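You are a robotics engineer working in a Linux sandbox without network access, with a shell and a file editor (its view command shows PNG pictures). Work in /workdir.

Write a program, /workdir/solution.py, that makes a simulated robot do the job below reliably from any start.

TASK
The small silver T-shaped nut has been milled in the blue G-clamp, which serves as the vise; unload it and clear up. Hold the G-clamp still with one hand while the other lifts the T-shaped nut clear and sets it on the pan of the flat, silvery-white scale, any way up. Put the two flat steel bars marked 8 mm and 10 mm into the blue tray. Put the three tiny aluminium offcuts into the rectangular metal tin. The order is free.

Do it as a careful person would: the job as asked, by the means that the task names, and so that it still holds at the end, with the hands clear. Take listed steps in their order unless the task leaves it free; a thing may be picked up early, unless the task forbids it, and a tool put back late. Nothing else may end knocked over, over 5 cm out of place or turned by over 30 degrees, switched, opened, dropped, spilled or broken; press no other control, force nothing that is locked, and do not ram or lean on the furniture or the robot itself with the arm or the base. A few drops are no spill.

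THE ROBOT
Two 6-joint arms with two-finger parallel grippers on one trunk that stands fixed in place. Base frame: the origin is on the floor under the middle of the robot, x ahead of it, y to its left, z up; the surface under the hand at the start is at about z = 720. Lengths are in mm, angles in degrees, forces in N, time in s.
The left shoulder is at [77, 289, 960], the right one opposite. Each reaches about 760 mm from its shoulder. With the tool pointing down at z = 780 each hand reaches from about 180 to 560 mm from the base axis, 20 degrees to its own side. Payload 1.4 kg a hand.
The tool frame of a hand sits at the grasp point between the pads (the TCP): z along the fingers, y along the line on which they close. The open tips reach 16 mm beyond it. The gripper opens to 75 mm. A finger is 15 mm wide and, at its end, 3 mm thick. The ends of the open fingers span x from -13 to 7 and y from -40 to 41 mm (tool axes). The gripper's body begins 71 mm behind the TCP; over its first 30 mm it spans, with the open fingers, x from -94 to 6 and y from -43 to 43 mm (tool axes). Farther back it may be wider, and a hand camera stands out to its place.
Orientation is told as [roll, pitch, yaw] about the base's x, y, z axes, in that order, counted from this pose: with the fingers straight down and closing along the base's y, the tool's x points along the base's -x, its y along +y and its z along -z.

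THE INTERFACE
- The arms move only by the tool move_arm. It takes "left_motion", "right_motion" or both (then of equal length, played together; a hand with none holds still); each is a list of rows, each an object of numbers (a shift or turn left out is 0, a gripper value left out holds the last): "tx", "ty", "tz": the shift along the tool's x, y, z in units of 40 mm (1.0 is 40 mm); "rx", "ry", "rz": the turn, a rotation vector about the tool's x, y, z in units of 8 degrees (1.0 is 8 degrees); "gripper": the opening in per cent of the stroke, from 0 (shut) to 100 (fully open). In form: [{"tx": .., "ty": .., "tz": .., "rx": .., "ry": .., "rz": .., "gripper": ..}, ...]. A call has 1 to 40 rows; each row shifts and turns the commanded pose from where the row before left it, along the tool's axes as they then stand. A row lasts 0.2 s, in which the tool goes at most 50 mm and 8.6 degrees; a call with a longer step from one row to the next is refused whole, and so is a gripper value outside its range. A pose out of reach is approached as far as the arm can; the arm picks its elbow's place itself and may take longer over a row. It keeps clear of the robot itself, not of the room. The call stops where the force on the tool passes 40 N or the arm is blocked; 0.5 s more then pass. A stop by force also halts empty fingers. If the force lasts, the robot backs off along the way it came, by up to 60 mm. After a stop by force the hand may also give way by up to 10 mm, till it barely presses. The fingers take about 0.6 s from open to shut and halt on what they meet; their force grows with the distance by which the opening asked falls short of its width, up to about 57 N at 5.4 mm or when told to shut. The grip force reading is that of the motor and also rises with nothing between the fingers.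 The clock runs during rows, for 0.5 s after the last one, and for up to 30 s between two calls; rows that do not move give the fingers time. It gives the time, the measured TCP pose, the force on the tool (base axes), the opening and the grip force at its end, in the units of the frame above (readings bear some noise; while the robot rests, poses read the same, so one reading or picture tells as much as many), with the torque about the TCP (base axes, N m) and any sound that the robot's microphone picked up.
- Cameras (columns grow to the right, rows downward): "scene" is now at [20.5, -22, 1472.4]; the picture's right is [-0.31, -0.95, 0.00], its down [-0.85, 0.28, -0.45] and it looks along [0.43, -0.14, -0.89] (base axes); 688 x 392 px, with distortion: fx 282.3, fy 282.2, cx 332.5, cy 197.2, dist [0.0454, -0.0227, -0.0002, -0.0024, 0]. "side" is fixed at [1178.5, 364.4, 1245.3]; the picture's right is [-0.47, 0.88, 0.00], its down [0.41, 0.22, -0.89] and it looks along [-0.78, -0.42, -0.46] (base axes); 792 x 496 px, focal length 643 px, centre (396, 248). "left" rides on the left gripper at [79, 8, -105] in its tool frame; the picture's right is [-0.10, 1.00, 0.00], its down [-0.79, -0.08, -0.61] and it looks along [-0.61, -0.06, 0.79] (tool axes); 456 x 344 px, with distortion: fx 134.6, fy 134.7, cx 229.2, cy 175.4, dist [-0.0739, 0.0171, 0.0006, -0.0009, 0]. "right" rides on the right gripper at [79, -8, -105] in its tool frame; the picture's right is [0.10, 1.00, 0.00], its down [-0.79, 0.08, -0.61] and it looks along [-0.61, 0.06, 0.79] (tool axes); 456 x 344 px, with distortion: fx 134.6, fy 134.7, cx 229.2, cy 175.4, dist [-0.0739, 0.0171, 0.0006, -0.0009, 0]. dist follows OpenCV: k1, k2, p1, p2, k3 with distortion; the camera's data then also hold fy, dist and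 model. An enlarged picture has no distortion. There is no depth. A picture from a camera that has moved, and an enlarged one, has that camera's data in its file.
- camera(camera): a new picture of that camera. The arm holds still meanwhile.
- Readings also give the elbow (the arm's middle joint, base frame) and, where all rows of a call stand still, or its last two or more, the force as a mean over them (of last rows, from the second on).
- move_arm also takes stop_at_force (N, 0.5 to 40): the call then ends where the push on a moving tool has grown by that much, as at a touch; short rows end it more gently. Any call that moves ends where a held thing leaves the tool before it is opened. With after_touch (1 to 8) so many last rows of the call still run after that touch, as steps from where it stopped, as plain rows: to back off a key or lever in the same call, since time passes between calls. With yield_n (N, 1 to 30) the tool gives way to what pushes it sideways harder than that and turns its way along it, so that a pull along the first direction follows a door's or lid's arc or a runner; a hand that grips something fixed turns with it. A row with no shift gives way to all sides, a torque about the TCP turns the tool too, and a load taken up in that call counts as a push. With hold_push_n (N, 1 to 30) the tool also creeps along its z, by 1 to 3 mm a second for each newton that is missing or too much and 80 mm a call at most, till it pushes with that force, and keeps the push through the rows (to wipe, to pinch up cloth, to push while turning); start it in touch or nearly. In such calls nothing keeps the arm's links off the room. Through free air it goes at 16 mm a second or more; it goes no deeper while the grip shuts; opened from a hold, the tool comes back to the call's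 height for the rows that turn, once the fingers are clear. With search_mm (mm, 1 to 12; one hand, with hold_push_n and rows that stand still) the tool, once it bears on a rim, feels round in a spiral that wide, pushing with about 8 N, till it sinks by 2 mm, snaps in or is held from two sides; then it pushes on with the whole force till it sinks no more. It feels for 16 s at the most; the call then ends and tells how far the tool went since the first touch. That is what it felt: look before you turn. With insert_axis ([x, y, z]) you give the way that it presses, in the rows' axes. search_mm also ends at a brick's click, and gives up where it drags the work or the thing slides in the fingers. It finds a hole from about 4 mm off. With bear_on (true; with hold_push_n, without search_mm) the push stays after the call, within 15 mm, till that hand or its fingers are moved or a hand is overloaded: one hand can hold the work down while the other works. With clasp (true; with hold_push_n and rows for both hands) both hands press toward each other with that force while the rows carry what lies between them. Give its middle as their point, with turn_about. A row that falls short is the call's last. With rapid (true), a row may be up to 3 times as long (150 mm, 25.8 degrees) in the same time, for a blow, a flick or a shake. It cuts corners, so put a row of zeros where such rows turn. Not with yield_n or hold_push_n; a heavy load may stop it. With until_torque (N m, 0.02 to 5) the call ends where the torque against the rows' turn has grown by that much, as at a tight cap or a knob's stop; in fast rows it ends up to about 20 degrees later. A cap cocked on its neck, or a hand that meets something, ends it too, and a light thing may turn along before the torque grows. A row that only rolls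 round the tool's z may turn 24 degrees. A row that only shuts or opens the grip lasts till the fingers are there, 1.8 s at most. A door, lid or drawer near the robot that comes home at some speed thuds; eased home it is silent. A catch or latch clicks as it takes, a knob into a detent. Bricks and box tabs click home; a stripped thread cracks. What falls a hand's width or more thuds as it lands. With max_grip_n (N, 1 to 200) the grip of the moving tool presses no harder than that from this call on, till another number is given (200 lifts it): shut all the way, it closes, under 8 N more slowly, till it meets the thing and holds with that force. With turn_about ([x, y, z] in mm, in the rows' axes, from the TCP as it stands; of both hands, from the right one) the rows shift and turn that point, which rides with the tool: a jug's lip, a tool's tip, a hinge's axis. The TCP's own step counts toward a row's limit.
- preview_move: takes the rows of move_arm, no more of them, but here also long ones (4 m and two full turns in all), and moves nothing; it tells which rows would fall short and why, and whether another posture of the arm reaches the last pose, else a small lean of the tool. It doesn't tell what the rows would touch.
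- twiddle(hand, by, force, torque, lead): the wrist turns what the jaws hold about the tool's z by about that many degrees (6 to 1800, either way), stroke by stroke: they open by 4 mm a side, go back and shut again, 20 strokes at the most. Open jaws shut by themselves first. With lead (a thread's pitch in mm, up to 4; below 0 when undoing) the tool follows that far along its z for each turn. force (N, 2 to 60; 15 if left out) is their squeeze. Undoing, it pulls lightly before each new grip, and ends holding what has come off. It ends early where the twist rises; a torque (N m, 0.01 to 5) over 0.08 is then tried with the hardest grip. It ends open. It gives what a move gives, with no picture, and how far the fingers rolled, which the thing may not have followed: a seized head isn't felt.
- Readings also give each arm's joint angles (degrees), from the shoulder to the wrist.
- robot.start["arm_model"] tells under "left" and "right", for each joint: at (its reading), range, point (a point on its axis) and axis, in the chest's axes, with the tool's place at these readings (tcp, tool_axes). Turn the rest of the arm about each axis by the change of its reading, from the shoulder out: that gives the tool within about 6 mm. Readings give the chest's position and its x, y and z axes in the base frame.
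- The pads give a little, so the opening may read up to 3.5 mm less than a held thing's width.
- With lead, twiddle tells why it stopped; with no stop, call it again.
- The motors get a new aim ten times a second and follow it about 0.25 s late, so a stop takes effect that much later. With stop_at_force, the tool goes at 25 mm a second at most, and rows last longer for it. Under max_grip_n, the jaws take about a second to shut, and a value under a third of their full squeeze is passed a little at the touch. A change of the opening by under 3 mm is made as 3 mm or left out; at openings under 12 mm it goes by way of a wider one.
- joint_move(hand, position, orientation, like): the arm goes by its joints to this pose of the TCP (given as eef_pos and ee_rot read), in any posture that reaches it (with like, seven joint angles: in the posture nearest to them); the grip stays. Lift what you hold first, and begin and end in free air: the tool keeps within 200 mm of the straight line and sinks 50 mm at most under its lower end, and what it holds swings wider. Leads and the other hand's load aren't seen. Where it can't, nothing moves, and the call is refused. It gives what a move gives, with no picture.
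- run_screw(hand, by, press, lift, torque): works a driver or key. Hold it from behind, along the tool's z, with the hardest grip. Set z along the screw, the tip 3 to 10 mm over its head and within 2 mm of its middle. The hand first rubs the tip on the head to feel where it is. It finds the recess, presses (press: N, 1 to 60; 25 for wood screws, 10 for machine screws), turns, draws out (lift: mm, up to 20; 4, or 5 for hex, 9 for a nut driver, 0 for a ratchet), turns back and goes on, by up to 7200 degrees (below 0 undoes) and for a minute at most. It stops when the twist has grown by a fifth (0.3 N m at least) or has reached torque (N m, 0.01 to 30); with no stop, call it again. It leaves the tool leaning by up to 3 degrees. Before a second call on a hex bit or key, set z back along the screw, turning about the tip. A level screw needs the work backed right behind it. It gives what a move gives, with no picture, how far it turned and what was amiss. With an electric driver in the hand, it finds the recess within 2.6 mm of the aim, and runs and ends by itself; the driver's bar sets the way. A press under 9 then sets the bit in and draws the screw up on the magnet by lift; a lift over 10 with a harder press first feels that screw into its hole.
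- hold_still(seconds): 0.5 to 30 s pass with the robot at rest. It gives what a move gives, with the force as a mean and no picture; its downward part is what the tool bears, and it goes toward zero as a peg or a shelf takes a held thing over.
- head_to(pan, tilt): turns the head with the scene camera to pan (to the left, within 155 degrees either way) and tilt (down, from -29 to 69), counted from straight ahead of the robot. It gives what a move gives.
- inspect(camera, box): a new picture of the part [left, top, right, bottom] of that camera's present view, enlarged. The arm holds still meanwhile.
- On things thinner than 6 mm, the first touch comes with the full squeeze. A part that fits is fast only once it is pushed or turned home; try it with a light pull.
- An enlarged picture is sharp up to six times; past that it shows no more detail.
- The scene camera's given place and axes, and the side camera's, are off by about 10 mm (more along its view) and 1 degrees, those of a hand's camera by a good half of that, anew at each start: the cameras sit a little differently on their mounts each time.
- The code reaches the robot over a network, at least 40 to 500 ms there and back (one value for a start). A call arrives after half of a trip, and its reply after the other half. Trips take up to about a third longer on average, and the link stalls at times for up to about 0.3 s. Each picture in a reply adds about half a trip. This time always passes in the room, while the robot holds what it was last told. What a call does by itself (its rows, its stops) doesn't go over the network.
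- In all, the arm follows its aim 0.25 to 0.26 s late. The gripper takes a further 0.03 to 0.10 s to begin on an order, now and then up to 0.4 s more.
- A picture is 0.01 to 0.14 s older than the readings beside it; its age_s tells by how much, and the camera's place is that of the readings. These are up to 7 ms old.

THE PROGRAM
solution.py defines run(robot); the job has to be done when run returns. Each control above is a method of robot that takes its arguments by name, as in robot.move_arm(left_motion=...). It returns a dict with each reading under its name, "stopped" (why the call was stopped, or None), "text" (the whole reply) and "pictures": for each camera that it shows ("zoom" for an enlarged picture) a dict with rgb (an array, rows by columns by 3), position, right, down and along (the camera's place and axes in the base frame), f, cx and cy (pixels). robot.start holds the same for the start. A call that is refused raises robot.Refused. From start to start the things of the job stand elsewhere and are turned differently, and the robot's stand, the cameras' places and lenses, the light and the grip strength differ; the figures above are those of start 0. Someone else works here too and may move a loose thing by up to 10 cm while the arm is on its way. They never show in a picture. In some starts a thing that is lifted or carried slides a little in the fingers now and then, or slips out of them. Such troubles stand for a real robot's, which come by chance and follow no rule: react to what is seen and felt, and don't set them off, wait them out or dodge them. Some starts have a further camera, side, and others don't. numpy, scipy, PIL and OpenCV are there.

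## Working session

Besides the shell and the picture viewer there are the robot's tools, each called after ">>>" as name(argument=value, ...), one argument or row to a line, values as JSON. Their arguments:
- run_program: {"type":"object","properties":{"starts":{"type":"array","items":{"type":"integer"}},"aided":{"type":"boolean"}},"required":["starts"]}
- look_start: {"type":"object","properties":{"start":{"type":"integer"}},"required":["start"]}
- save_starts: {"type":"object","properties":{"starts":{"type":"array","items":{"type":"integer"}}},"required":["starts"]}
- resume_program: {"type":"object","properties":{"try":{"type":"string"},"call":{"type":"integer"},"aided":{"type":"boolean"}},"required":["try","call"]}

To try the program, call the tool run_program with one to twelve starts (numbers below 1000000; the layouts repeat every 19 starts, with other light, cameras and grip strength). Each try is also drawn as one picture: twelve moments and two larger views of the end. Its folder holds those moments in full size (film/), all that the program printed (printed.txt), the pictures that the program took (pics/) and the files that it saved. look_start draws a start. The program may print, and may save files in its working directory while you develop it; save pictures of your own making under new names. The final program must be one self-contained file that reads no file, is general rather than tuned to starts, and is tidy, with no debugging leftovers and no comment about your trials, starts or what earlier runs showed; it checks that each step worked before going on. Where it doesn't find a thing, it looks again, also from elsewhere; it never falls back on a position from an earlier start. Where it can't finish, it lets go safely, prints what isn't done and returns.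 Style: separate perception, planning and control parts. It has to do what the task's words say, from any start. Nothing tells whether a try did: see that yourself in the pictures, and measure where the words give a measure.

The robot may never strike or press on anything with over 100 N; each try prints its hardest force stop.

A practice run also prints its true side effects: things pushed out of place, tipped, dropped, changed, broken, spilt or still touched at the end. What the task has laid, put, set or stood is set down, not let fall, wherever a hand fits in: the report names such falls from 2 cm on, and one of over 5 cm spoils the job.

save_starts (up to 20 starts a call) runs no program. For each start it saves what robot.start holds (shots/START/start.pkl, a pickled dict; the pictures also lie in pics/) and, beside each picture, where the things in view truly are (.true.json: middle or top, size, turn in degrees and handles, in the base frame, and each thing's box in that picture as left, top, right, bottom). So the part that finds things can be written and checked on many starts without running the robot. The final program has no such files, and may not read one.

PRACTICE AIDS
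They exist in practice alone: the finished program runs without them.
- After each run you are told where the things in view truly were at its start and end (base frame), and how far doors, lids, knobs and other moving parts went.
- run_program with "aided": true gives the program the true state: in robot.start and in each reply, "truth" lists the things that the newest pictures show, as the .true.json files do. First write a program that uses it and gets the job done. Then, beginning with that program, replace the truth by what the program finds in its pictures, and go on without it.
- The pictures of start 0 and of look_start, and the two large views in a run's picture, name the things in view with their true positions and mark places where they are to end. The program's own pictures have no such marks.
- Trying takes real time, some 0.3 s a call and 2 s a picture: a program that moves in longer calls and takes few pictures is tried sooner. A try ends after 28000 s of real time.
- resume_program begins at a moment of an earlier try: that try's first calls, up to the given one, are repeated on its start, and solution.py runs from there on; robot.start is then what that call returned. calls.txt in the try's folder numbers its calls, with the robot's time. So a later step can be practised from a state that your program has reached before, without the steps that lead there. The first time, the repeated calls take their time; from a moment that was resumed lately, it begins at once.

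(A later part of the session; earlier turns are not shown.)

```bash
cd /workdir; cat src/a_geometry.py
```

```text
"""Unload the G-clamp and clear up the bench.

The file has five parts: geometry and models, perception, planning, control and the job.
Lengths are in mm and angles in radians unless a name says otherwise; a pose is a 4 x 4
matrix in the base frame.
"""

import itertools
from collections import namedtuple

import cv2
import numpy as np
from numpy import degrees, radians
from scipy.spatial import cKDTree
from scipy.spatial.transform import Rotation

# ======================================================================================
# Geometry and models
# ======================================================================================

BENCH = 720.0
HANDS = ("left", "right")
X, Y, Z = np.eye(3)
DOWN = np.diag([-1.0, 1.0, -1.0])


def unit(v):
    return v / np.maximum(np.linalg.norm(v, axis=-1, keepdims=True), 1e-9)


def rot(vector):
    return cv2.Rodrigues(np.asarray(vector, float))[0]


def rotvec(matrix):
    return Rotation.from_matrix(matrix).as_rotvec()


def pose(position=(0, 0, 0), axes=np.eye(3)):
    result = np.eye(4)
    result[:3, :3], result[:3, 3] = axes, position
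    return result


def twist(six):
    """The pose of a shift and a rotation vector."""
    return pose(six[:3], rot(six[3:]))


def inverse(frame):
    return pose(-frame[:3, :3].T @ frame[:3, 3], frame[:3, :3].T)


def apply(frame, points):
    return np.asarray(points, float) @ frame[:3, :3].T + frame[:3, 3]


def shifted(frame, shift):
    return pose(frame[:3, 3] + shift, frame[:3, :3])


def blend(start, end, share):
    turn = rotvec(start[:3, :3].T @ end[:3, :3])
    return pose(start[:3, 3] + share * (end[:3, 3] - start[:3, 3]), start[:3, :3] @ rot(share * turn))


def apart(first, second):
    """The distance and the angle between two poses."""
    cosine = (np.trace(first[:3, :3].T @ second[:3, :3]) - 1) / 2
    return np.linalg.norm(first[:3, 3] - second[:3, 3]), np.arccos(np.clip(cosine, -1, 1))


def wrap(angle):
    return (angle + np.pi) % (2 * np.pi) - np.pi


def attitude(heading, lean=0.0, roll=0.0):
    """Tool axes: the fingers slant towards the heading by lean and to its left by roll."""
    return rot(Z * heading) @ rot(X * roll) @ rot(-Y * lean) @ DOWN


class Kinematics:
    """One arm. Its joints are azimuth, shoulder, elbow, wrist pitch, wrist yaw and roll."""

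    OFFSETS = np.array([[0, 0, 0], [20, 0, 0], [0, 0, 264], [-60, 0, 245], [0, 0, 74], [0, 0, 0]], float)
    AXES = np.array([Z, Y, Y, Y, -X, Z])
    TCP = np.array([44.0, 0.0, 166.3])
    LOW = radians([-140, -85, 24, -85, -80, -112])
    HIGH = radians([140, 114, 170, 85, 80, 112])

    def __init__(self, start, hand):
        axis_point = start["arm_model"][hand]["point"][0]
        self.root = np.array(start["chest position"]) + [axis_point[0], axis_point[1], 0]

    def links(self, joints):
        """The pose of each link at its joint, and of the tool."""
        frame, frames = pose(self.root), []
        for offset, axis, angle in zip(self.OFFSETS, self.AXES, joints):
            frame = frame @ pose(offset, rot(axis * angle))
            frames.append(frame)
        return frames + [frame @ pose(self.TCP)]

    def forward(self, joints):
        return self.links(joints)[-1]

    def solve(self, tool):
        """The joint angles for a tool pose, and by how far the stretched arm falls short of it."""
        wrist = apply(tool, -self.TCP) - self.root
        azimuth = np.arctan2(wrist[1], wrist[0])
        local = rot(-Z * azimuth) @ tool[:3, :3]
        pitch = np.arctan2(local[0, 2], local[2, 2])
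        out = np.hypot(wrist[0], wrist[1]) - self.OFFSETS[1, 0] - self.OFFSETS[4, 2] * np.sin(pitch)
        up = wrist[2] - self.OFFSETS[4, 2] * np.cos(pitch)
        upper, fore, span = self.OFFSETS[2, 2], np.linalg.norm(self.OFFSETS[3]), np.hypot(out, up)
        bend = np.arccos(np.clip((span ** 2 - upper ** 2 - fore ** 2) / (2 * upper * fore), -1, 1))
        shoulder = np.arctan2(out, up) - np.arctan2(fore * np.sin(bend), upper + fore * np.cos(bend))
        elbow = bend + np.arctan2(-self.OFFSETS[3, 0], self.OFFSETS[3, 2])
        joints = [azimuth, shoulder, elbow, wrap(pitch - shoulder - elbow),
                  np.arcsin(np.clip(local[1, 2], -1, 1)), np.arctan2(local[1, 0], local[1, 1])]
        return np.array(joints), span - upper - fore

    def margin(self, tool):
        """How far the joints stay from their limits at a pose; below zero where it is out of reach."""
        joints, short = self.solve(tool)
        return min((joints - self.LOW).min(), (self.HIGH - joints).min()) - max(short, 0) / 100


def cuboid(xs, ys, zs):
    return np.array(list(itertools.product(xs, ys, zs)), float)


class Gripper:
    """The hand's shape in its tool frame."""

    STROKE = 75.0
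    FRONT = 7.0
    # Sections of a finger from the tip on: z, its rear x and its thickness.
    SECTIONS = np.array([[16, -5, 3], [0, -19, 5.5], [-10, -28, 7], [-20, -38, 11], [-30, -48, 14.5],
                         [-40, -62, 18], [-50, -94, 26], [-66, -94, 28]], float)
    CARRIAGE = cuboid((-96, 8), (-43, 43), (-85, -60))
    MOTOR = cuboid((-94, -15), (-27, 27), (-140, -85))

    @classmethod
    def fingers(cls, opening):
        """Both fingers as a stack of convex pieces, each given by its eight corners."""
        pieces = []
        for side in (-1, 1):
            rings = [cuboid((rear, cls.FRONT), (side * opening / 2, side * (opening / 2 + thick)), (z,))
                     for z, rear, thick in cls.SECTIONS]
            pieces += [np.stack(pair, 1).reshape(8, 3) for pair in zip(rings, rings[1:])]
        return pieces


Block = namedtuple("Block", "length width foot top corner wall", defaults=(0.0, 0.0))
Rod = namedtuple("Rod", "start end radius rise")
Edges = namedtuple("Edges", "point tangent faces radius line")


def rounded_rectangle(length, width, corner, z, centre=(0, 0)):
    """The straight pieces of an outline, anticlockwise, as pairs of end points."""
    arc = np.linspace(0, np.pi / 2, 4 if corner else 1)
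    points = []
    for quarter, (sx, sy) in enumerate([(1, 1), (-1, 1), (-1, -1), (1, -1)]):
        for angle in arc + quarter * np.pi / 2:
            points.append([centre[0] + sx * (length / 2 - corner) + corner * np.cos(angle),
                           centre[1] + sy * (width / 2 - corner) + corner * np.sin(angle), z])
    points = np.array(points)
    return [(a, b) for a, b in zip(points, np.roll(points, -1, 0)) if np.linalg.norm(b - a) > 0.5]


def outward(start, end):
    return unit(np.cross(end - start, Z))


def top_lines(*outline, **where):
    return [(a, b, Z, Z) for a, b in rounded_rectangle(*outline, **where)]


def foot_lines(*outline):
    return [(a, b, outward(a, b), outward(a, b)) for a, b in rounded_rectangle(*outline)]


def block_lines(block):
    """The creases of a square-cornered block, each with the normals of its two faces."""
    foot = foot_lines(block.length, block.width, 0, block.foot)
    upright = [(b, b + Z * (block.top - block.foot), face, np.cross(Z, face)) for _, b, face, _ in foot]
    return top_lines(block.length, block.width, 0, block.top) + foot + upright


def sample_edges(lines, rods, spacing):
    """Points along creases and along both outlines of round rods."""
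    strands = [(a, b, (first, second), np.zeros(3)) for a, b, first, second in lines]
    for rod in rods:
        radius = np.array([rod.radius, rod.radius, rod.rise])
        strands += [(rod.start, rod.end, (Z, Z), radius), (rod.end, rod.start, (Z, Z), radius)]
    rows = []
    for index, (a, b, faces, radius) in enumerate(strands):
        count = max(1, round(np.linalg.norm(b - a) / spacing))
        rows += [(a + (b - a) * (k + 0.5) / count, unit(b - a), faces, radius, index) for k in range(count)]
    return Edges(*map(np.array, zip(*rows)))


class Shape:
    """A kind of part in its own frame, whose origin lies in the middle of its foot."""

    def __init__(self, name, size, slack, outline, lines=(), blocks=(), rods=(), blur=0.35, period=np.pi):
        self.name, self.size, self.slack = name, np.array(size, float), np.array(slack, float)
        self.blocks, self.rods, self.blur, self.period = blocks, rods, blur, period
        self.radius = np.hypot(*size[:2]) / 2
        self.spacing = spacing = 2.5 if self.radius < 50 else 5.0
        self.edges = sample_edges(lines, rods, spacing)
        self.outline = sample_edges(outline, (), 1.5 * spacing)

    def distance(self, points):
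        """The signed distance of points from the part."""
        result = np.full(points.shape[:-1], np.inf)
        for block in self.blocks:
            over = np.abs(points[..., :2]) - [block.length / 2 - block.corner, block.width / 2 - block.corner]
            flat = np.linalg.norm(np.maximum(over, 0), axis=-1) + np.minimum(over.max(-1), 0) - block.corner
            if block.wall:
                flat = np.abs(flat + block.wall / 2) - block.wall / 2
            result = np.minimum(result, self.joined(flat, points[..., 2] - block.top))
        for rod in self.rods:
            half, offset = (rod.end - rod.start) / 2, points - (rod.start + rod.end) / 2
            along = offset @ unit(half)
            across = (offset - along[..., None] * unit(half)) * [1, 1, rod.radius / rod.rise]
            radial = np.linalg.norm(across, axis=-1) - rod.radius
            result = np.minimum(result, self.joined(radial, np.abs(along) - np.linalg.norm(half)))
        return result

    @staticmethod
    def joined(first, second):
        return np.hypot(np.maximum(first, 0), np.maximum(second, 0)) + np.minimum(np.maximum(first, second), 0)


def block_shape(name, size, slack):
    block = Block(size[0], size[1], 0, size[2])
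    return Shape(name, size, slack, top_lines(size[0], size[1], 0, size[2]), block_lines(block), [block])


def box_shape(name, size, corner, inset):
    """An open box whose visible rim and foot lie inset from its nominal size."""
    length, width, height = size
    rim = top_lines(length - inset, width - inset, corner, height - 0.3)
    lines = rim + foot_lines(length - 1, width - 1, corner, 2.0)
    blocks = [Block(length, width, 0, height, corner, 3.5), Block(length, width, 0, BOX_FLOOR, corner)]
    return Shape(name, size, (0.7, 0.7, 0.5), rim, lines, blocks, blur=0.6)


def nut_shape():
    base, boss = Block(26, 22, 0, 9), Block(26, 12.5, 9, 18)
    top = top_lines(26, 12.5, 0, 18) + top_lines(11, 11, 5.5, 18)
    lines = block_lines(base) + block_lines(boss) + top_lines(11, 11, 5.5, 18)
    hidden_seam = [line for line in lines if abs(line[2][0]) > 0.5 and line[0][2] == line[1][2] == 9]
    lines = [line for line in lines if not any(line is seam for seam in hidden_seam)]
    return Shape("nut", (26, 22, 18), (0.2, 0.2, 0.2), top, lines, [base, boss])


def scale_shape():
    top = top_lines(169, 219, 22, 17.7) + top_lines(60, 24, 0, 18, centre=DISPLAY)
    lines = top + top_lines(18.6, 18.6, 9.3, 21, centre=(55, -87))
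    return Shape("scale", (170, 220, 18), (0.7, 0.7, 0.5), top, lines, [Block(170, 220, 0, 18, 22)],
                 blur=0.7, period=2 * np.pi)


def clamp_centre_line():
    """The middle of the clamp's frame, from the screw's boss round to the anvil."""
    arc = np.linspace(0, np.pi / 2, 5)
    near = [(-9.5 - 28 * np.cos(a), 11 + 28 * np.sin(a), 11) for a in arc]
    far = [(58.5 + 28 * np.sin(a), 11 + 28 * np.cos(a), 11) for a in arc]
    return np.array([(-38.5, -12, 13.5)] + near + far + [(85, -19, 14)])


def clamp_shape():
    def on_screw(start, end, radius):
        return Rod(np.array([start, *SCREW_AXIS]), np.array([end, *SCREW_AXIS]), radius, radius)

    line = clamp_centre_line()
    frame = [Rod(a, b, 10.7, 8.5) for a, b in zip(line, line[1:])]
    rib = [Rod(rod.start + 9 * Z, rod.end + 9 * Z, 2.0, 2.0) for rod in frame]
    screw = [on_screw(-50.5, -27, 11.5), on_screw(71.5, 84.5, 10.5), on_screw(-27, 11, 5.8),
             on_screw(-84, -50.5, 5.8), on_screw(17, 21.5, 10.7),
             Rod(np.array([-94.5, -50, 19.5]), np.array([-94.5, 11, 13]), 3.3, 3.3)]
    outline = []
    for rod, side in itertools.product(frame + screw[2:4], (-1, 1)):
        shift = side * rod.radius * outward(rod.start, rod.end)
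        outline.append((*[np.append((end + shift)[:2], 12.0) for end in (rod.start, rod.end)], Z, Z))
    return Shape("clamp", (194, 99, 27), (0.7, 0.5, 0.7), outline, rods=frame + rib + screw,
                 blur=0.8, period=2 * np.pi)


BOX_FLOOR = 3.0
DISPLAY = (0.0, -88.0)
PAN = (0.0, 18.0)
SCREW_AXIS = (-21.0, 16.0)
OFFCUT = block_shape("offcut", (23.5, 19.5, 12), (2.5, 1.5, 0.3))
BAR = block_shape("bar", (70, 35, 9), (0.4, 0.4, 1.0))
TRAY = box_shape("tray", (160, 110, 30), 8, 0.8)
TIN = box_shape("tin", (150, 100, 50), 8, 1.5)
NUT, SCALE, CLAMP = nut_shape(), scale_shape(), clamp_shape()
```

```bash
cd /workdir; cat src/b_view.py src/c_belief.py
```

```text
# ======================================================================================
# Perception
# ======================================================================================

BINS = 12


def direction_bin(tangent):
    return np.round(np.arctan2(tangent[..., 1], tangent[..., 0]) / np.pi * BINS).astype(int) % BINS


def sample(image, points):
    """Bilinear values of an image at a list of (column, row) points."""
    points = np.asarray(points, np.float32).reshape(-1, 2)
    padded = np.pad(points, ((0, 1024 - len(points) % 1024), (0, 0))).reshape(-1, 1024, 2)
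    values = cv2.remap(image, padded, None, cv2.INTER_LINEAR, borderMode=cv2.BORDER_REPLICATE)
    return values.reshape(-1, *image.shape[2:])[:len(points)]


def find_edgels(rgb):
    """The sharp edges of a picture: sub-pixel points and their tangents."""
    level = np.sqrt(rgb.astype(np.float32) + 15)
    smooth = cv2.GaussianBlur(level, (0, 0), 0.9)
    gx, gy = (cv2.Scharr(smooth, cv2.CV_32F, dx, 1 - dx) / 32 for dx in (1, 0))
    xx, xy, yy = (gx * gx).mean(2), (gx * gy).mean(2), (gy * gy).mean(2)
    angle = 0.5 * np.arctan2(2 * xy, xx - yy)
    strength = np.sqrt((xx + yy + np.hypot(xx - yy, 2 * xy)) / 2)
    grain = max(np.percentile(strength[(rgb.max(2) < 250)], 35), 0.008)
    scaled = np.minimum(strength / grain * 50, 30000)
    dx, dy = ((scaled * part(angle)).astype(np.int16) for part in (np.cos, np.sin))
    rows, columns = np.nonzero(cv2.Canny(dx, dy, 50 * 2.8, 50 * 5.5, L2gradient=True)[2:-2, 2:-2])
    rows, columns = rows + 2, columns + 2
    points = np.stack([columns, rows], 1).astype(float)
    normal = np.stack([np.cos(angle[rows, columns]), np.sin(angle[rows, columns])], 1)
    far_back, back, peak, ahead, far_ahead = (sample(strength, points + k * normal) for k in (-4, -1, 0, 1, 4))
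    offset = np.clip(0.5 * (back - ahead) / np.minimum(back - 2 * peak + ahead, -1e-6), -0.7, 0.7)
    sharp = peak - np.minimum(far_back, far_ahead) > np.maximum(0.5 * peak, 2 * grain)
    return (points + offset[:, None] * normal)[sharp], (normal[:, ::-1] * [1, -1])[sharp]


def distance_maps(points, tangents, shape):
    """For each direction, the distance of every cell from the nearest edgel that runs that way."""
    cells = np.round(points).astype(int)
    inside = (cells >= 0).all(1) & (cells < shape[::-1]).all(1)
    maps = []
    for angle in np.arange(BINS) * np.pi / BINS:
        chosen = inside & (np.abs(tangents @ [np.cos(angle), np.sin(angle)]) > np.cos(radians(13)))
        blank = np.ones(shape, np.uint8)
        blank[cells[chosen, 1], cells[chosen, 0]] = 0
        maps.append(np.minimum(cv2.distanceTransform(blank, cv2.DIST_L2, 5), 1e3))
    return np.array(maps)


class View:
    """One picture with its lens, the camera pose given with it, and its edges."""

    DIRECTION_WEIGHT = 4.0

    def __init__(self, picture, camera):
        self.camera, self.rgb = camera, picture["rgb"]
        axes = np.array([picture["right"], picture["down"], picture["along"]]).T
        self.given = pose(picture["position"], Rotation.from_matrix(axes).as_matrix())
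        self.focal = np.array([picture["f"], picture.get("fy", picture["f"])])
        self.centre = np.array([picture["cx"], picture["cy"]])
        self.distortion = np.array(picture.get("dist", np.zeros(5)), float)
        self.size = np.array(self.rgb.shape[1::-1])
        self.blocked = np.zeros(self.rgb.shape[:2], np.uint8)
        self.points, self.tangents = find_edgels(self.rgb)
        self.tree = cKDTree(self.keys(self.points, self.tangents))
        self.maps = None

    def keys(self, points, tangents):
        doubled = np.stack([tangents[:, 0] ** 2 - tangents[:, 1] ** 2, 2 * tangents[:, 0] * tangents[:, 1]], 1)
        return np.hstack([points, self.DIRECTION_WEIGHT * doubled])

    def pixels(self, points):
        """Where points given in the camera's frame appear."""
        flat = points[..., :2] / np.maximum(points[..., 2:], 1.0)
        x, y = flat[..., 0], flat[..., 1]
        k1, k2, p1, p2, k3 = self.distortion
        r2 = np.minimum(x * x + y * y, 4.5 if k2 > 0 else 2.2)
        radial = 1 + r2 * (k1 + r2 * (k2 + r2 * k3))
        bent = [x * radial + 2 * p1 * x * y + p2 * (r2 + 2 * x * x), y * radial + p1 * (r2 + 2 * y * y) + 2 * p2 * x * y]
        return np.stack(bent, -1) * self.focal + self.centre

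    def rays(self, pixels):
        """The directions of pixels in the camera's frame."""
        rays = np.column_stack([(pixels - self.centre) / self.focal, np.ones(len(pixels))])
        for _ in range(8 if self.distortion.any() else 0):
            rays[:, :2] += (pixels - self.pixels(rays)) / self.focal
        return rays

    def shows(self, points):
        """Which points, given in the camera's frame, lie in the picture and clear of the robot."""
        pixels = self.pixels(points)
        inside = (points[:, 2] > 15) & (pixels > 3).all(1) & (pixels < self.size - 4).all(1)
        cells = np.clip(pixels, 0, self.size - 1).astype(int)
        return inside & (self.blocked[cells[:, 1], cells[:, 0]] == 0)

    def block(self, hulls):
        """Mark convex bodies, given in the camera's frame, as hiding what lies behind them."""
        for corners in hulls:
            corners = corners[corners[:, 2] > 5]
            if len(corners) > 2:
                pixels = np.clip(self.pixels(corners), -2e4, 2e4).astype(np.int32)
                cv2.fillConvexPoly(self.blocked, cv2.convexHull(pixels), 1)
        reach = 2 * round(1.5 + self.focal[0] / 90) + 1
        self.blocked = cv2.dilate(self.blocked, cv2.getStructuringElement(cv2.MORPH_ELLIPSE, (reach, reach)))

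    def edge_distance(self, pixels, bins):
        if self.maps is None:
            self.maps = distance_maps(self.points, self.tangents, self.rgb.shape[:2])
        cells = np.clip(np.round(pixels), 0, self.size - 1).astype(np.int32)
        return self.maps[bins, cells[..., 1], cells[..., 0]]

    def nearest_edges(self, pixels, tangents):
        """For each model point: the offset of the nearest like edgel across the edge, and its distance."""
        if not len(self.points):
            return np.zeros(len(pixels)), np.full(len(pixels), 1e3)
        _, index = self.tree.query(self.keys(pixels, tangents))
        gap = self.points[index] - pixels
        across = gap[:, 0] * tangents[:, 1] - gap[:, 1] * tangents[:, 0]
        along = np.maximum(np.abs((gap * tangents).sum(1)) - 1, 0)
        parallel = np.abs((self.tangents[index] * tangents).sum(1)) > np.cos(radians(22))
        return across, np.where(parallel, np.hypot(across, along), 1e3)


class Thing:
    """A part that has been found. Its share of the belief is x, y, yaw and its three sizes."""

    def __init__(self, shape, slot, level=BENCH):
        self.shape, self.slot, self.level = shape, slot, level
        self.holder = None

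    def frame(self, mean):
        x, y, yaw = mean[self.slot[:3]]
        return pose((x, y, self.level), rot(Z * yaw))

    def stretch(self, mean):
        return mean[self.slot[3:]] / self.shape.size

    def points(self, mean, local):
        return apply(self.frame(mean), local * self.stretch(mean))

    def distance(self, mean, points, within):
        """The signed distance of points from the part, capped at within."""
        local = apply(inverse(self.frame(mean)), points) / self.stretch(mean)
        near = (np.abs(local) < self.shape.size * [0.5, 0.5, 1] + within + 2).all(-1)
        result = np.full(points.shape[:-1], float(within))
        result[near] = np.minimum(self.shape.distance(local[near]), within)
        return result


class Trace:
    """The model edges that one view should show, and where they fall in it."""

    def __init__(self, view, things, occluders, mean, locate):
        self.view, self.things, self.locate = view, things, locate
        camera = locate(mean, view)
        self.local, columns = [], []
        for index, thing in enumerate(things):
            edges = thing.shape.edges
            sight = unit(apply(inverse(thing.frame(mean)), camera[:3, 3]) - edges.point)
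            side = edges.radius * unit(np.cross(edges.tangent, sight))
            local = edges.point + edges.radius * unit(side)
            seen = np.einsum("nfk,nk->nf", edges.faces, sight).max(1) > 0.08
            seen &= view.shows(apply(inverse(camera), thing.points(mean, local)))
            seen[seen] = ~self.hidden(thing.points(mean, local[seen]), camera[:3, 3], occluders, mean)
            self.local.append(local[seen])
            here, ahead = (apply(inverse(camera), thing.points(mean, local[seen] + k * edges.tangent[seen]))
                           for k in (0, 1))
            step = view.pixels(ahead) - view.pixels(here)
            columns.append((np.full(len(step), index), 1000 * index + edges.line[seen], unit(step),
                            np.minimum(np.linalg.norm(step, axis=1) * thing.shape.spacing / 3, 1),
                            thing.shape.blur * view.focal[0] / np.linalg.norm(here, axis=1)))
        self.owner, self.line, self.tangent, self.share, self.blur = map(np.concatenate, zip(*columns))

    @staticmethod
    def hidden(points, eye, occluders, mean):
        path = points[:, None] + unit(eye - points)[:, None] * np.arange(3, 120, 2.0)[:, None]
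        low = (path[..., 2] < BENCH + 55) & (np.linalg.norm(path - eye, axis=-1) > 10)
        inside = np.zeros(low.shape, bool)
        for thing in occluders:
            inside[low] |= thing.distance(mean, path[low], 0) < -0.9
        return inside.any(1)

    def pixels(self, mean):
        points = np.concatenate([thing.points(mean, local) for thing, local in zip(self.things, self.local)])
        return self.view.pixels(apply(inverse(self.locate(mean, self.view)), points))

    def slopes(self, mean, active):
        base, nudges = self.pixels(mean), 1e-5 * np.eye(len(mean))[active]
        return np.stack([(self.pixels(mean + nudge) - base) / 1e-5 for nudge in nudges], -1)

    def measure(self, mean, slack):
        """Offsets across the edges, their weights, and how surely each edge point was found."""
        across, distance = self.view.nearest_edges(self.pixels(mean), self.tangent)
        tolerance = np.hypot(0.9, self.blur)
        trust = self.share * np.exp(-0.5 * (distance / np.maximum(tolerance, slack)) ** 2)
        alike = np.bincount(self.line, trust)[self.line]
        variance = 0.5 + slack ** 2 + alike * (0.04 + 0.5 * self.blur ** 2)
        return across, trust / variance, self.share * (distance < 1.5 * tolerance)


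Fit = namedtuple("Fit", "mean covariance support extent")


class Belief:
    """A Gaussian belief over the poses of the parts and the errors of the cameras and arms."""

    def __init__(self):
        self.mean, self.covariance = np.zeros(0), np.zeros((0, 0))
        self.random = np.random.default_rng(0)

    def add(self, mean, deviation):
        slot = len(self.mean) + np.arange(len(deviation))
        self.mean = np.append(self.mean, np.zeros(len(slot)))
        self.covariance = np.pad(self.covariance, (0, len(slot)))
        self.reset(slot, mean, deviation)
        return slot

    def drop_last(self, slot):
        self.mean, self.covariance = self.mean[:slot[0]], self.covariance[:slot[0], :slot[0]]

    def reset(self, slot, mean, deviation):
        self.mean[slot] = mean
        self.covariance[slot] = self.covariance[:, slot] = 0
        self.loosen(slot, deviation)

    def loosen(self, slot, deviation):
        self.covariance[slot, slot] += np.square(deviation)

    def adopt(self, fit):
        self.mean, self.covariance = fit.mean, fit.covariance

    def fit(self, views, things, occluders, locate, camera_slots, search=True):
        """Align the things' edges with the pictures; the belief itself stays as it is."""
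        active = np.concatenate([camera_slots] + [thing.slot for thing in things]).astype(int)
        prior, mean = self.covariance[np.ix_(active, active)], self.mean.copy()
        traces = [Trace(view, things, occluders, mean, locate) for view in views]
        if search and sum(len(trace.owner) for trace in traces):
            mean[active] += self.search(traces, active, prior)
            traces = [Trace(view, things, occluders, mean, locate) for view in views]
        traces = [trace for trace in traces if len(trace.owner)]
        if not traces:
            return Fit(mean, self.covariance, dict.fromkeys(things, 0.0), dict.fromkeys(things, 0.0))
        normal = np.concatenate([trace.tangent[:, ::-1] * [1, -1] for trace in traces])
        slopes = np.einsum("nk,nkm->nm", normal, np.concatenate([trace.slopes(mean, active) for trace in traces]))
        for slack in (3.0, 2.5, 2.0, 1.5, 1.0, 0.5, 0.0, 0.0):
            across, weight, found = map(np.concatenate, zip(*[trace.measure(mean, slack) for trace in traces]))
            information = slopes.T @ (slopes * weight[:, None])
            pull = slopes.T @ (weight * across) + information @ (mean - self.mean)[active]
            gain = self.covariance[:, active] @ np.linalg.inv(np.eye(len(active)) + information @ prior)
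            mean = self.mean + gain @ pull
        covariance = self.covariance - gain @ information @ self.covariance[active]
        owner, share = (np.concatenate([getattr(trace, name) for trace in traces]) for name in ("owner", "share"))
        extent = np.bincount(owner, share, len(things))
        support = np.bincount(owner, found, len(things)) / np.maximum(extent, 1e-6)
        return Fit(mean, (covariance + covariance.T) / 2, dict(zip(things, support)), dict(zip(things, extent)))

    def search(self, traces, active, prior):
        """A coarse-to-fine random search along the belief's widest directions."""
        values, vectors = np.linalg.eigh(prior)
        root = vectors * np.sqrt(np.maximum(values, 0))
        stride = 1 + sum(len(trace.owner) for trace in traces) // 400
        traces = [trace for trace in traces if len(trace.owner)]
        motions = [trace.slopes(self.mean, active)[::stride] @ root for trace in traces]
        stacked = np.concatenate(motions).reshape(-1, len(active))
        _, spread, modes = np.linalg.svd(stacked / np.sqrt(len(stacked) / 2), full_matrices=False)
        modes, spread = modes[spread > 0.7], spread[spread > 0.7]
        if not len(spread):
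            return np.zeros(len(active))
        motions = [(motion @ modes.T).astype(np.float32) for motion in motions]
        pixels = [trace.pixels(self.mean)[::stride] for trace in traces]
        count = int(np.clip(150 * spread[0], 400, 4000))
        trials = self.random.normal(0, 1.2, (count, len(spread)))
        trials[0] = 0
        for reach in np.geomspace(max(spread[0] / 4, 2.5), 1.3, 4 + int(spread[0] > 8) * 3):
            score = -0.5 * np.square(trials).sum(1)
            for trace, base, motion in zip(traces, pixels, motions):
                moved = base + (trials @ motion.reshape(-1, len(spread)).T).reshape(len(trials), -1, 2)
                distance = trace.view.edge_distance(moved, direction_bin(trace.tangent[::stride]))
                score += 0.6 * np.exp(-0.5 * np.square(distance / reach)) @ trace.share[::stride]
            best = trials[np.argsort(-score)[:count // 25]]
            jitter = self.random.normal(0, np.minimum(0.5, 0.6 * reach / spread), (14 * len(best), len(spread)))
            trials = np.concatenate([best, np.repeat(best, 14, 0) + jitter])
        return root @ modes.T @ trials[0]
```

```bash
cd /workdir; cat dev/lib.py dev/t8.py dev/kin0.py; cat lay.py mont.py; cat solution.py
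```

```text
import sys,glob,pickle,time,os
sys.path.insert(0,'/workdir')
from mont import mont
_src=''.join(open(f).read() for f in sorted(glob.glob('/workdir/src/*.py')))
open('/workdir/dev/_all.py','w').write(_src)
exec(compile(_src,'/workdir/dev/_all.py','exec'))
np.set_printoptions(precision=2,suppress=True,linewidth=190)
def load(run): return pickle.load(open(f'/workdir/runs/{run}/log.pkl','rb'))
def edgeim(v):
    im=v.rgb[...,::-1].copy();p=np.round(v.points).astype(int);im[p[:,1],p[:,0]]=(0,0,255);return im
SH={'g clamp':CLAMP,'t-slot nut':NUT,'steel parallel':BAR,'hardware tray':TRAY,'offcut tin':TIN,'aluminium offcut':OFFCUT,'parts scale':SCALE}
def truth_state(t):
    s=SH[t['name']];yaw=radians(t['yaw']);size=list(t['size'])
    if s is NUT or (s is OFFCUT and size[0]<size[1]): yaw+=np.pi/2;size[:2]=size[1::-1]
    return s,np.r_[t['centre'][:2],yaw,size]
def all_truth(start):
    import json
    th={}
    for f in glob.glob(f'/workdir/shots/{start%19}/pics/*.true.json'):
        for t in json.load(open(f))['things']:
            if t['name']=='parts scale pan':
                a=radians(t['yaw']);t=dict(name='parts scale',centre=list(np.round(np.array(t['top'])+18*np.array([np.sin(a),-np.cos(a),0]))[:2])+[729.],size=[170,220,18],yaw=t['yaw'])
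            if t['name'] in SH: th[(t['name'],tuple(t['centre']))]=t
    return list(th.values())
def read_pose(r,h): return pose(r[h+'_eef_pos'],Rotation.from_euler('xyz',r[h+'_ee_rot'],degrees=True).as_matrix()@DOWN)
def overlay(v,things,mean,locate,s=1,occ=None):
    im=cv2.resize(v.rgb[...,::-1],None,fx=s,fy=s,interpolation=cv2.INTER_CUBIC)
    tr=Trace(v,things,things if occ is None else occ,mean,locate)
    if len(tr.owner):
        _,_,f=tr.measure(mean,0)
        for u,k in zip(tr.pixels(mean),f): cv2.circle(im,tuple(np.round(((u+.5)*s-.5)*8).astype(int)),6,(0,255,0) if k>0 else (0,0,255),-1,cv2.LINE_AA,3)
    return im
from lib import *
res={}
for run in sys.argv[1:]:
    L=load('006_start'+run);st=L[0][2]
    B=Belief();things=[]
    for t in all_truth(int(run)):
        s,m=truth_state(t);things.append(Thing(s,B.add(m,np.r_[.4,.4,.005,np.minimum(s.slack,.5)])))
    cam=B.add(0,[8]*3+[.04]*3)
    looks=[]
    for h in HANDS:
        mount=inverse(read_pose(st,h))@View(st['pictures'][h],h).given
        for i,(n,k,r) in enumerate(L):
            if n=='cmd' and k['hand']==h: cmd=pose(k['p'],k['R'])
            if n=='camera' and k['camera']==h:
                vs=[View(r['pictures'][h],h),View(L[i+1][2]['pictures']['zoom'],h)]
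                for v in vs: v.block([apply(inverse(mount),c) for c in Gripper.fingers(75)+[Gripper.CARRIAGE,Gripper.MOTOR]]);v.blocked=cv2.dilate(v.blocked,np.ones((9,9),np.uint8))
                looks.append((h,mount,vs,cmd))
    for p in range(2):
        out=[];ims=[]
        for h,mount,vs,cmd in looks:
            def locate(mean,v):
                T=v.given@inverse(mount);e=mean[cam]
                return pose(T[:3,3]+e[:3],rot(e[3:])@T[:3,:3])@mount
            B.reset(cam,0,[8]*3+[.04]*3)
            t0=time.time();f=B.fit(vs,things,things,locate,cam)
            sup=sum(f.support[t]*f.extent[t] for t in things)/sum(f.extent.values())
            if sup>.55 and p==0: B.adopt(f)
            T=vs[1].given@inverse(mount);q=Kinematics(st,h).solve(T)[0]
            out.append(dict(h=h,mount=mount,T=T,q=q,qc=Kinematics(st,h).solve(cmd)[0],e=f.mean[cam],C=f.covariance[np.ix_(cam,cam)],sup=sup))
            if p==1:
                print(h[0],degrees(q).round(0),f.mean[cam][:3].round(1),degrees(f.mean[cam][3:]).round(1),'sd',np.sqrt(np.diag(out[-1]['C']))[:3].max().round(1),'%.2f %d %.1fs'%(sup,sum(f.extent.values()),time.time()-t0))
                ims.append(overlay(vs[1],things,f.mean,locate))
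    for t in things: print(t.shape.name,B.mean[t.slot])
    pickle.dump(out,open(f'/workdir/dev/err{run}.pkl','wb'))
    cv2.imwrite(f'v/a{run}.png',mont(ims[:6]+ims[19:25],4))
import numpy as np, pickle
from scipy.spatial.transform import Rotation as Rot
DOWN=np.diag([-1.,1.,-1.])
def rpy2R(rpy): return Rot.from_euler('xyz',rpy,degrees=True).as_matrix()@DOWN
def R2rpy(R): return Rot.from_matrix(R@DOWN).as_euler('xyz',degrees=True)
def rv(v): return Rot.from_rotvec(v).as_matrix()
def fk(m,q,chest=np.array([0,0,960.])):
    R=np.eye(3);t=np.zeros(3);pts=[];axs=[]
    for j in range(7):
        a=np.array(m['axis'][j]);p=np.array(m['point'][j])
        pts.append(R@p+t+chest);axs.append(R@a)
        if not a.any(): continue
        Rj=rv(a/np.linalg.norm(a)*np.radians(q[j]-m['at'][j]))
        t=t+R@(p-Rj@p);R=R@Rj
    return R@np.array(m['tcp'])+t+chest,R@np.array(m['tool_axes']).T,np.array(pts),np.array(axs)
def rows_to(p0,R0,p1,R1,step=30,turn=7,grip=None):
    w=Rot.from_matrix(R0.T@R1).as_rotvec()
    n=int(max(1,np.ceil(np.linalg.norm(p1-p0)/step),np.ceil(np.degrees(np.linalg.norm(w))/turn)))
    rows=[];R=R0
    for i in range(n):
        d=R.T@(p1-p0)/n/40;r=np.degrees(w)/n/8
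        row=dict(tx=d[0],ty=d[1],tz=d[2],rx=r[0],ry=r[1],rz=r[2]);row={k:float(v) for k,v in row.items()}
        if grip is not None: row['gripper']=grip
        rows.append(row);R=R@rv(w/n)
    return rows
class Rec:
    def __init__(s,robot):
        s.r=robot;s.start=robot.start;s.Refused=robot.Refused;s.log=[('start',{},s.strip(robot.start))];s.last=robot.start
    def strip(s,r):
        return r
    def __getattr__(s,n):
        def f(**k):
            r=getattr(s.r,n)(**k);s.log.append((n,k,s.strip(r)))
            if 'left_eef_pos' in r: s.last=r
            return r
        return f
    def save(s): pickle.dump(s.log,open('log.pkl','wb'))
if __name__=='__main__':
    np.set_printoptions(precision=2,suppress=True)
    for s in (0,5,12):
        d=pickle.load(open(f'shots/{s}/start.pkl','rb'))
        for h in('left','right'):
            m=d['arm_model'][h]
            p,R,pts,ax=fk(m,[0,0,0,90,0,90,0])
            print(h,p,R2rpy(R));print(np.hstack([pts,ax]),m['range'])
            p,R,_,_=fk(m,d[h+'_joint angles']);print(p,R2rpy(R),d[h+'_eef_pos'],d[h+'_ee_rot'])
def Rz(a): return rv([0,0,np.radians(a)])
def Ry(a): return rv([0,np.radians(a),0])
def Rx(a): return rv([np.radians(a),0,0])
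def tool(yaw,lean=0,roll=0): return Rz(yaw)@Ry(-lean)@DOWN@Rz(roll)
class Mover:
    def __init__(s,r):
        s.r=r;s.cmd={h:(np.array(r.start[h+'_eef_pos']),rpy2R(r.start[h+'_ee_rot'])) for h in('left','right')}
    def go(s,h,p,R,grip=None,step=30,turn=7,**k):
        p=np.array(p,float)
        rows=rows_to(*s.cmd[h],p,R,step,turn,grip)
        while rows:
            r=s.r.move_arm(**{h+'_motion':rows[:40]},**k);rows=rows[40:]
        s.cmd[h]=(p,R);s.rep(h,r);return r
    def rep(s,h,r):
        p,R=s.cmd[h]
        e=np.degrees(Rot.from_matrix(rpy2R(r[h+'_ee_rot'])@R.T).as_rotvec())
        print(h,'t',r['time_s'],'cmd',p.round(1),'err',(r[h+'_eef_pos']-p).round(1),e.round(1),'F',r[h+'_wrist_force'],'q',r[h+'_joint angles'],'op',r[h+'_opening'],r['stopped'],[ (k,v) for k,v in r.items() if k not in s.r.start and 'joints allow' not in k])
def proj(c,P):
    import cv2
    X=(np.atleast_2d(P)-c['position'])@np.array([c['right'],c['down'],c['along']]).T
    K=np.array([[c['f'],0,c['cx']],[0,c.get('fy',c['f']),c['cy']],[0,0,1.]])
    return cv2.projectPoints(X,np.zeros(3),np.zeros(3),K,np.array(c.get('dist',np.zeros(5)),float))[0][:,0]
def box(c,P,zoom):
    u,v=proj(c,P)[0];H,W=c['rgb'].shape[:2];w,h=W/zoom/2,H/zoom/2
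    u=np.clip(u,w,W-w);v=np.clip(v,h,H-h)
    return [int(round(x)) for x in(u-w,v-h,u+w,v+h)]
import json,pickle,glob,numpy as np,cv2
for s in range(19):
    th={}
    for f in glob.glob(f'shots/{s}/pics/*.true.json'):
        for t in json.load(open(f))['things']:
            c=t.get('centre',t.get('top'))
            th[(t['name'],tuple(c))]=t
    d=pickle.load(open(f'shots/{s}/start.pkl','rb'))
    print('==',s,list(d['pictures']),d['left_eef_pos'],d['right_eef_pos'],d['head pan, tilt'])
    for k in sorted(th):
        t=th[k]
        if 'tare' in k[0]: continue
        print('   ',k[0],k[1],t.get('size'),t.get('yaw'),t.get('handles',''))
import sys,cv2,numpy as np
def mont(ims,cols,scale=1.0,labels=None):
    ims=[cv2.imread(i) if isinstance(i,str) else i for i in ims]
    if scale!=1: ims=[cv2.resize(i,None,fx=scale,fy=scale,interpolation=cv2.INTER_AREA if scale<1 else cv2.INTER_CUBIC) for i in ims]
    h=max(i.shape[0] for i in ims); w=max(i.shape[1] for i in ims)
    rows=(len(ims)+cols-1)//cols
    out=np.zeros((rows*h,cols*w,3),np.uint8)
    for k,i in enumerate(ims):
        if i.ndim==2: i=cv2.cvtColor(i,cv2.COLOR_GRAY2BGR)
        r,c=divmod(k,cols); out[r*h:r*h+i.shape[0],c*w:c*w+i.shape[1]]=i
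        if labels: cv2.putText(out,str(labels[k]),(c*w+3,r*h+14),0,0.45,(0,0,255),1)
    return out
if __name__=='__main__':
    fs=sys.argv[4:]
    cv2.imwrite(sys.argv[1],mont(fs,int(sys.argv[2]),float(sys.argv[3]),[f.split('/')[-1][:-4] for f in fs]))
import sys; sys.path.insert(0,'/workdir/dev')
from k1 import *
LO=np.radians([-140,-80,25,-84,-60,-105]);HI=np.radians([140,110,170,84,60,105])
def run(robot):
    r=Rec(robot);m=Mover(r);m.rep=lambda *a:0
    rng=np.random.default_rng(int(robot.start['left_eef_pos'][0]*10))
    cl=[np.array(t['centre']) for t in robot.start['truth'] if t['name']=='g clamp'][0]
    def go(h,p,R):
        m.go(h,p,R,step=40,turn=8);r.log.append(('cmd',dict(hand=h,p=np.array(p,float),R=R),{}))
    def look(h):
        r.hold_still(seconds=.5);r.camera(camera=h);r.inspect(camera=h,box=[100,20,356,213])
    try:
        go('right',[200,-500,1000],tool(-55))
        for h in('left','right'):
            s=1 if h=='left' else -1
            n=0
            while n<13:
                yaw=rng.uniform(-100,60)*s;R=Rz(yaw)@Ry(-rng.uniform(0,45))@Rx(rng.uniform(-20,20))@DOWN
                p=np.r_[cl[:2]+rng.uniform(-200,150,2)+[0,s*60],rng.uniform(820,940)]
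                q=IK(h,p,R)
                if q is None or (q<LO).any() or (q>HI).any(): continue
                c=p+R@[79,0,-105];d=R@[-.45,0,.89];hit=c+d*(720-c[2])/d[2]
                if c[2]<850 or d[2]>-.5 or np.linalg.norm(hit[:2]-cl[:2]-[-30,0])>170 or p[0]>640: continue
                p0,R0=m.cmd[h];ok=True
                w=Rot.from_matrix(R0.T@R).as_rotvec()
                for t in np.linspace(0,1,12):
                    qq=IK(h,p0+(p-p0)*t,R0@rv(w*t))
                    if qq is None or (qq<LO-.05).any() or (qq>HI+.05).any(): ok=False
                if not ok: continue
                go(h,p,R);look(h);n+=1
                if n%4==0:
                    for sg in(1,-1):
                        go(h,*FK(h,q+sg*np.radians([3,-3,-3,3,5,5])));go(h,p,R);look(h)
            go(h,[330,s*250,950],tool(0));go(h,[200,s*500,1000],tool(s*55))
            if h=='left': go('right',[330,-250,950],tool(0))
    finally: r.save()
```

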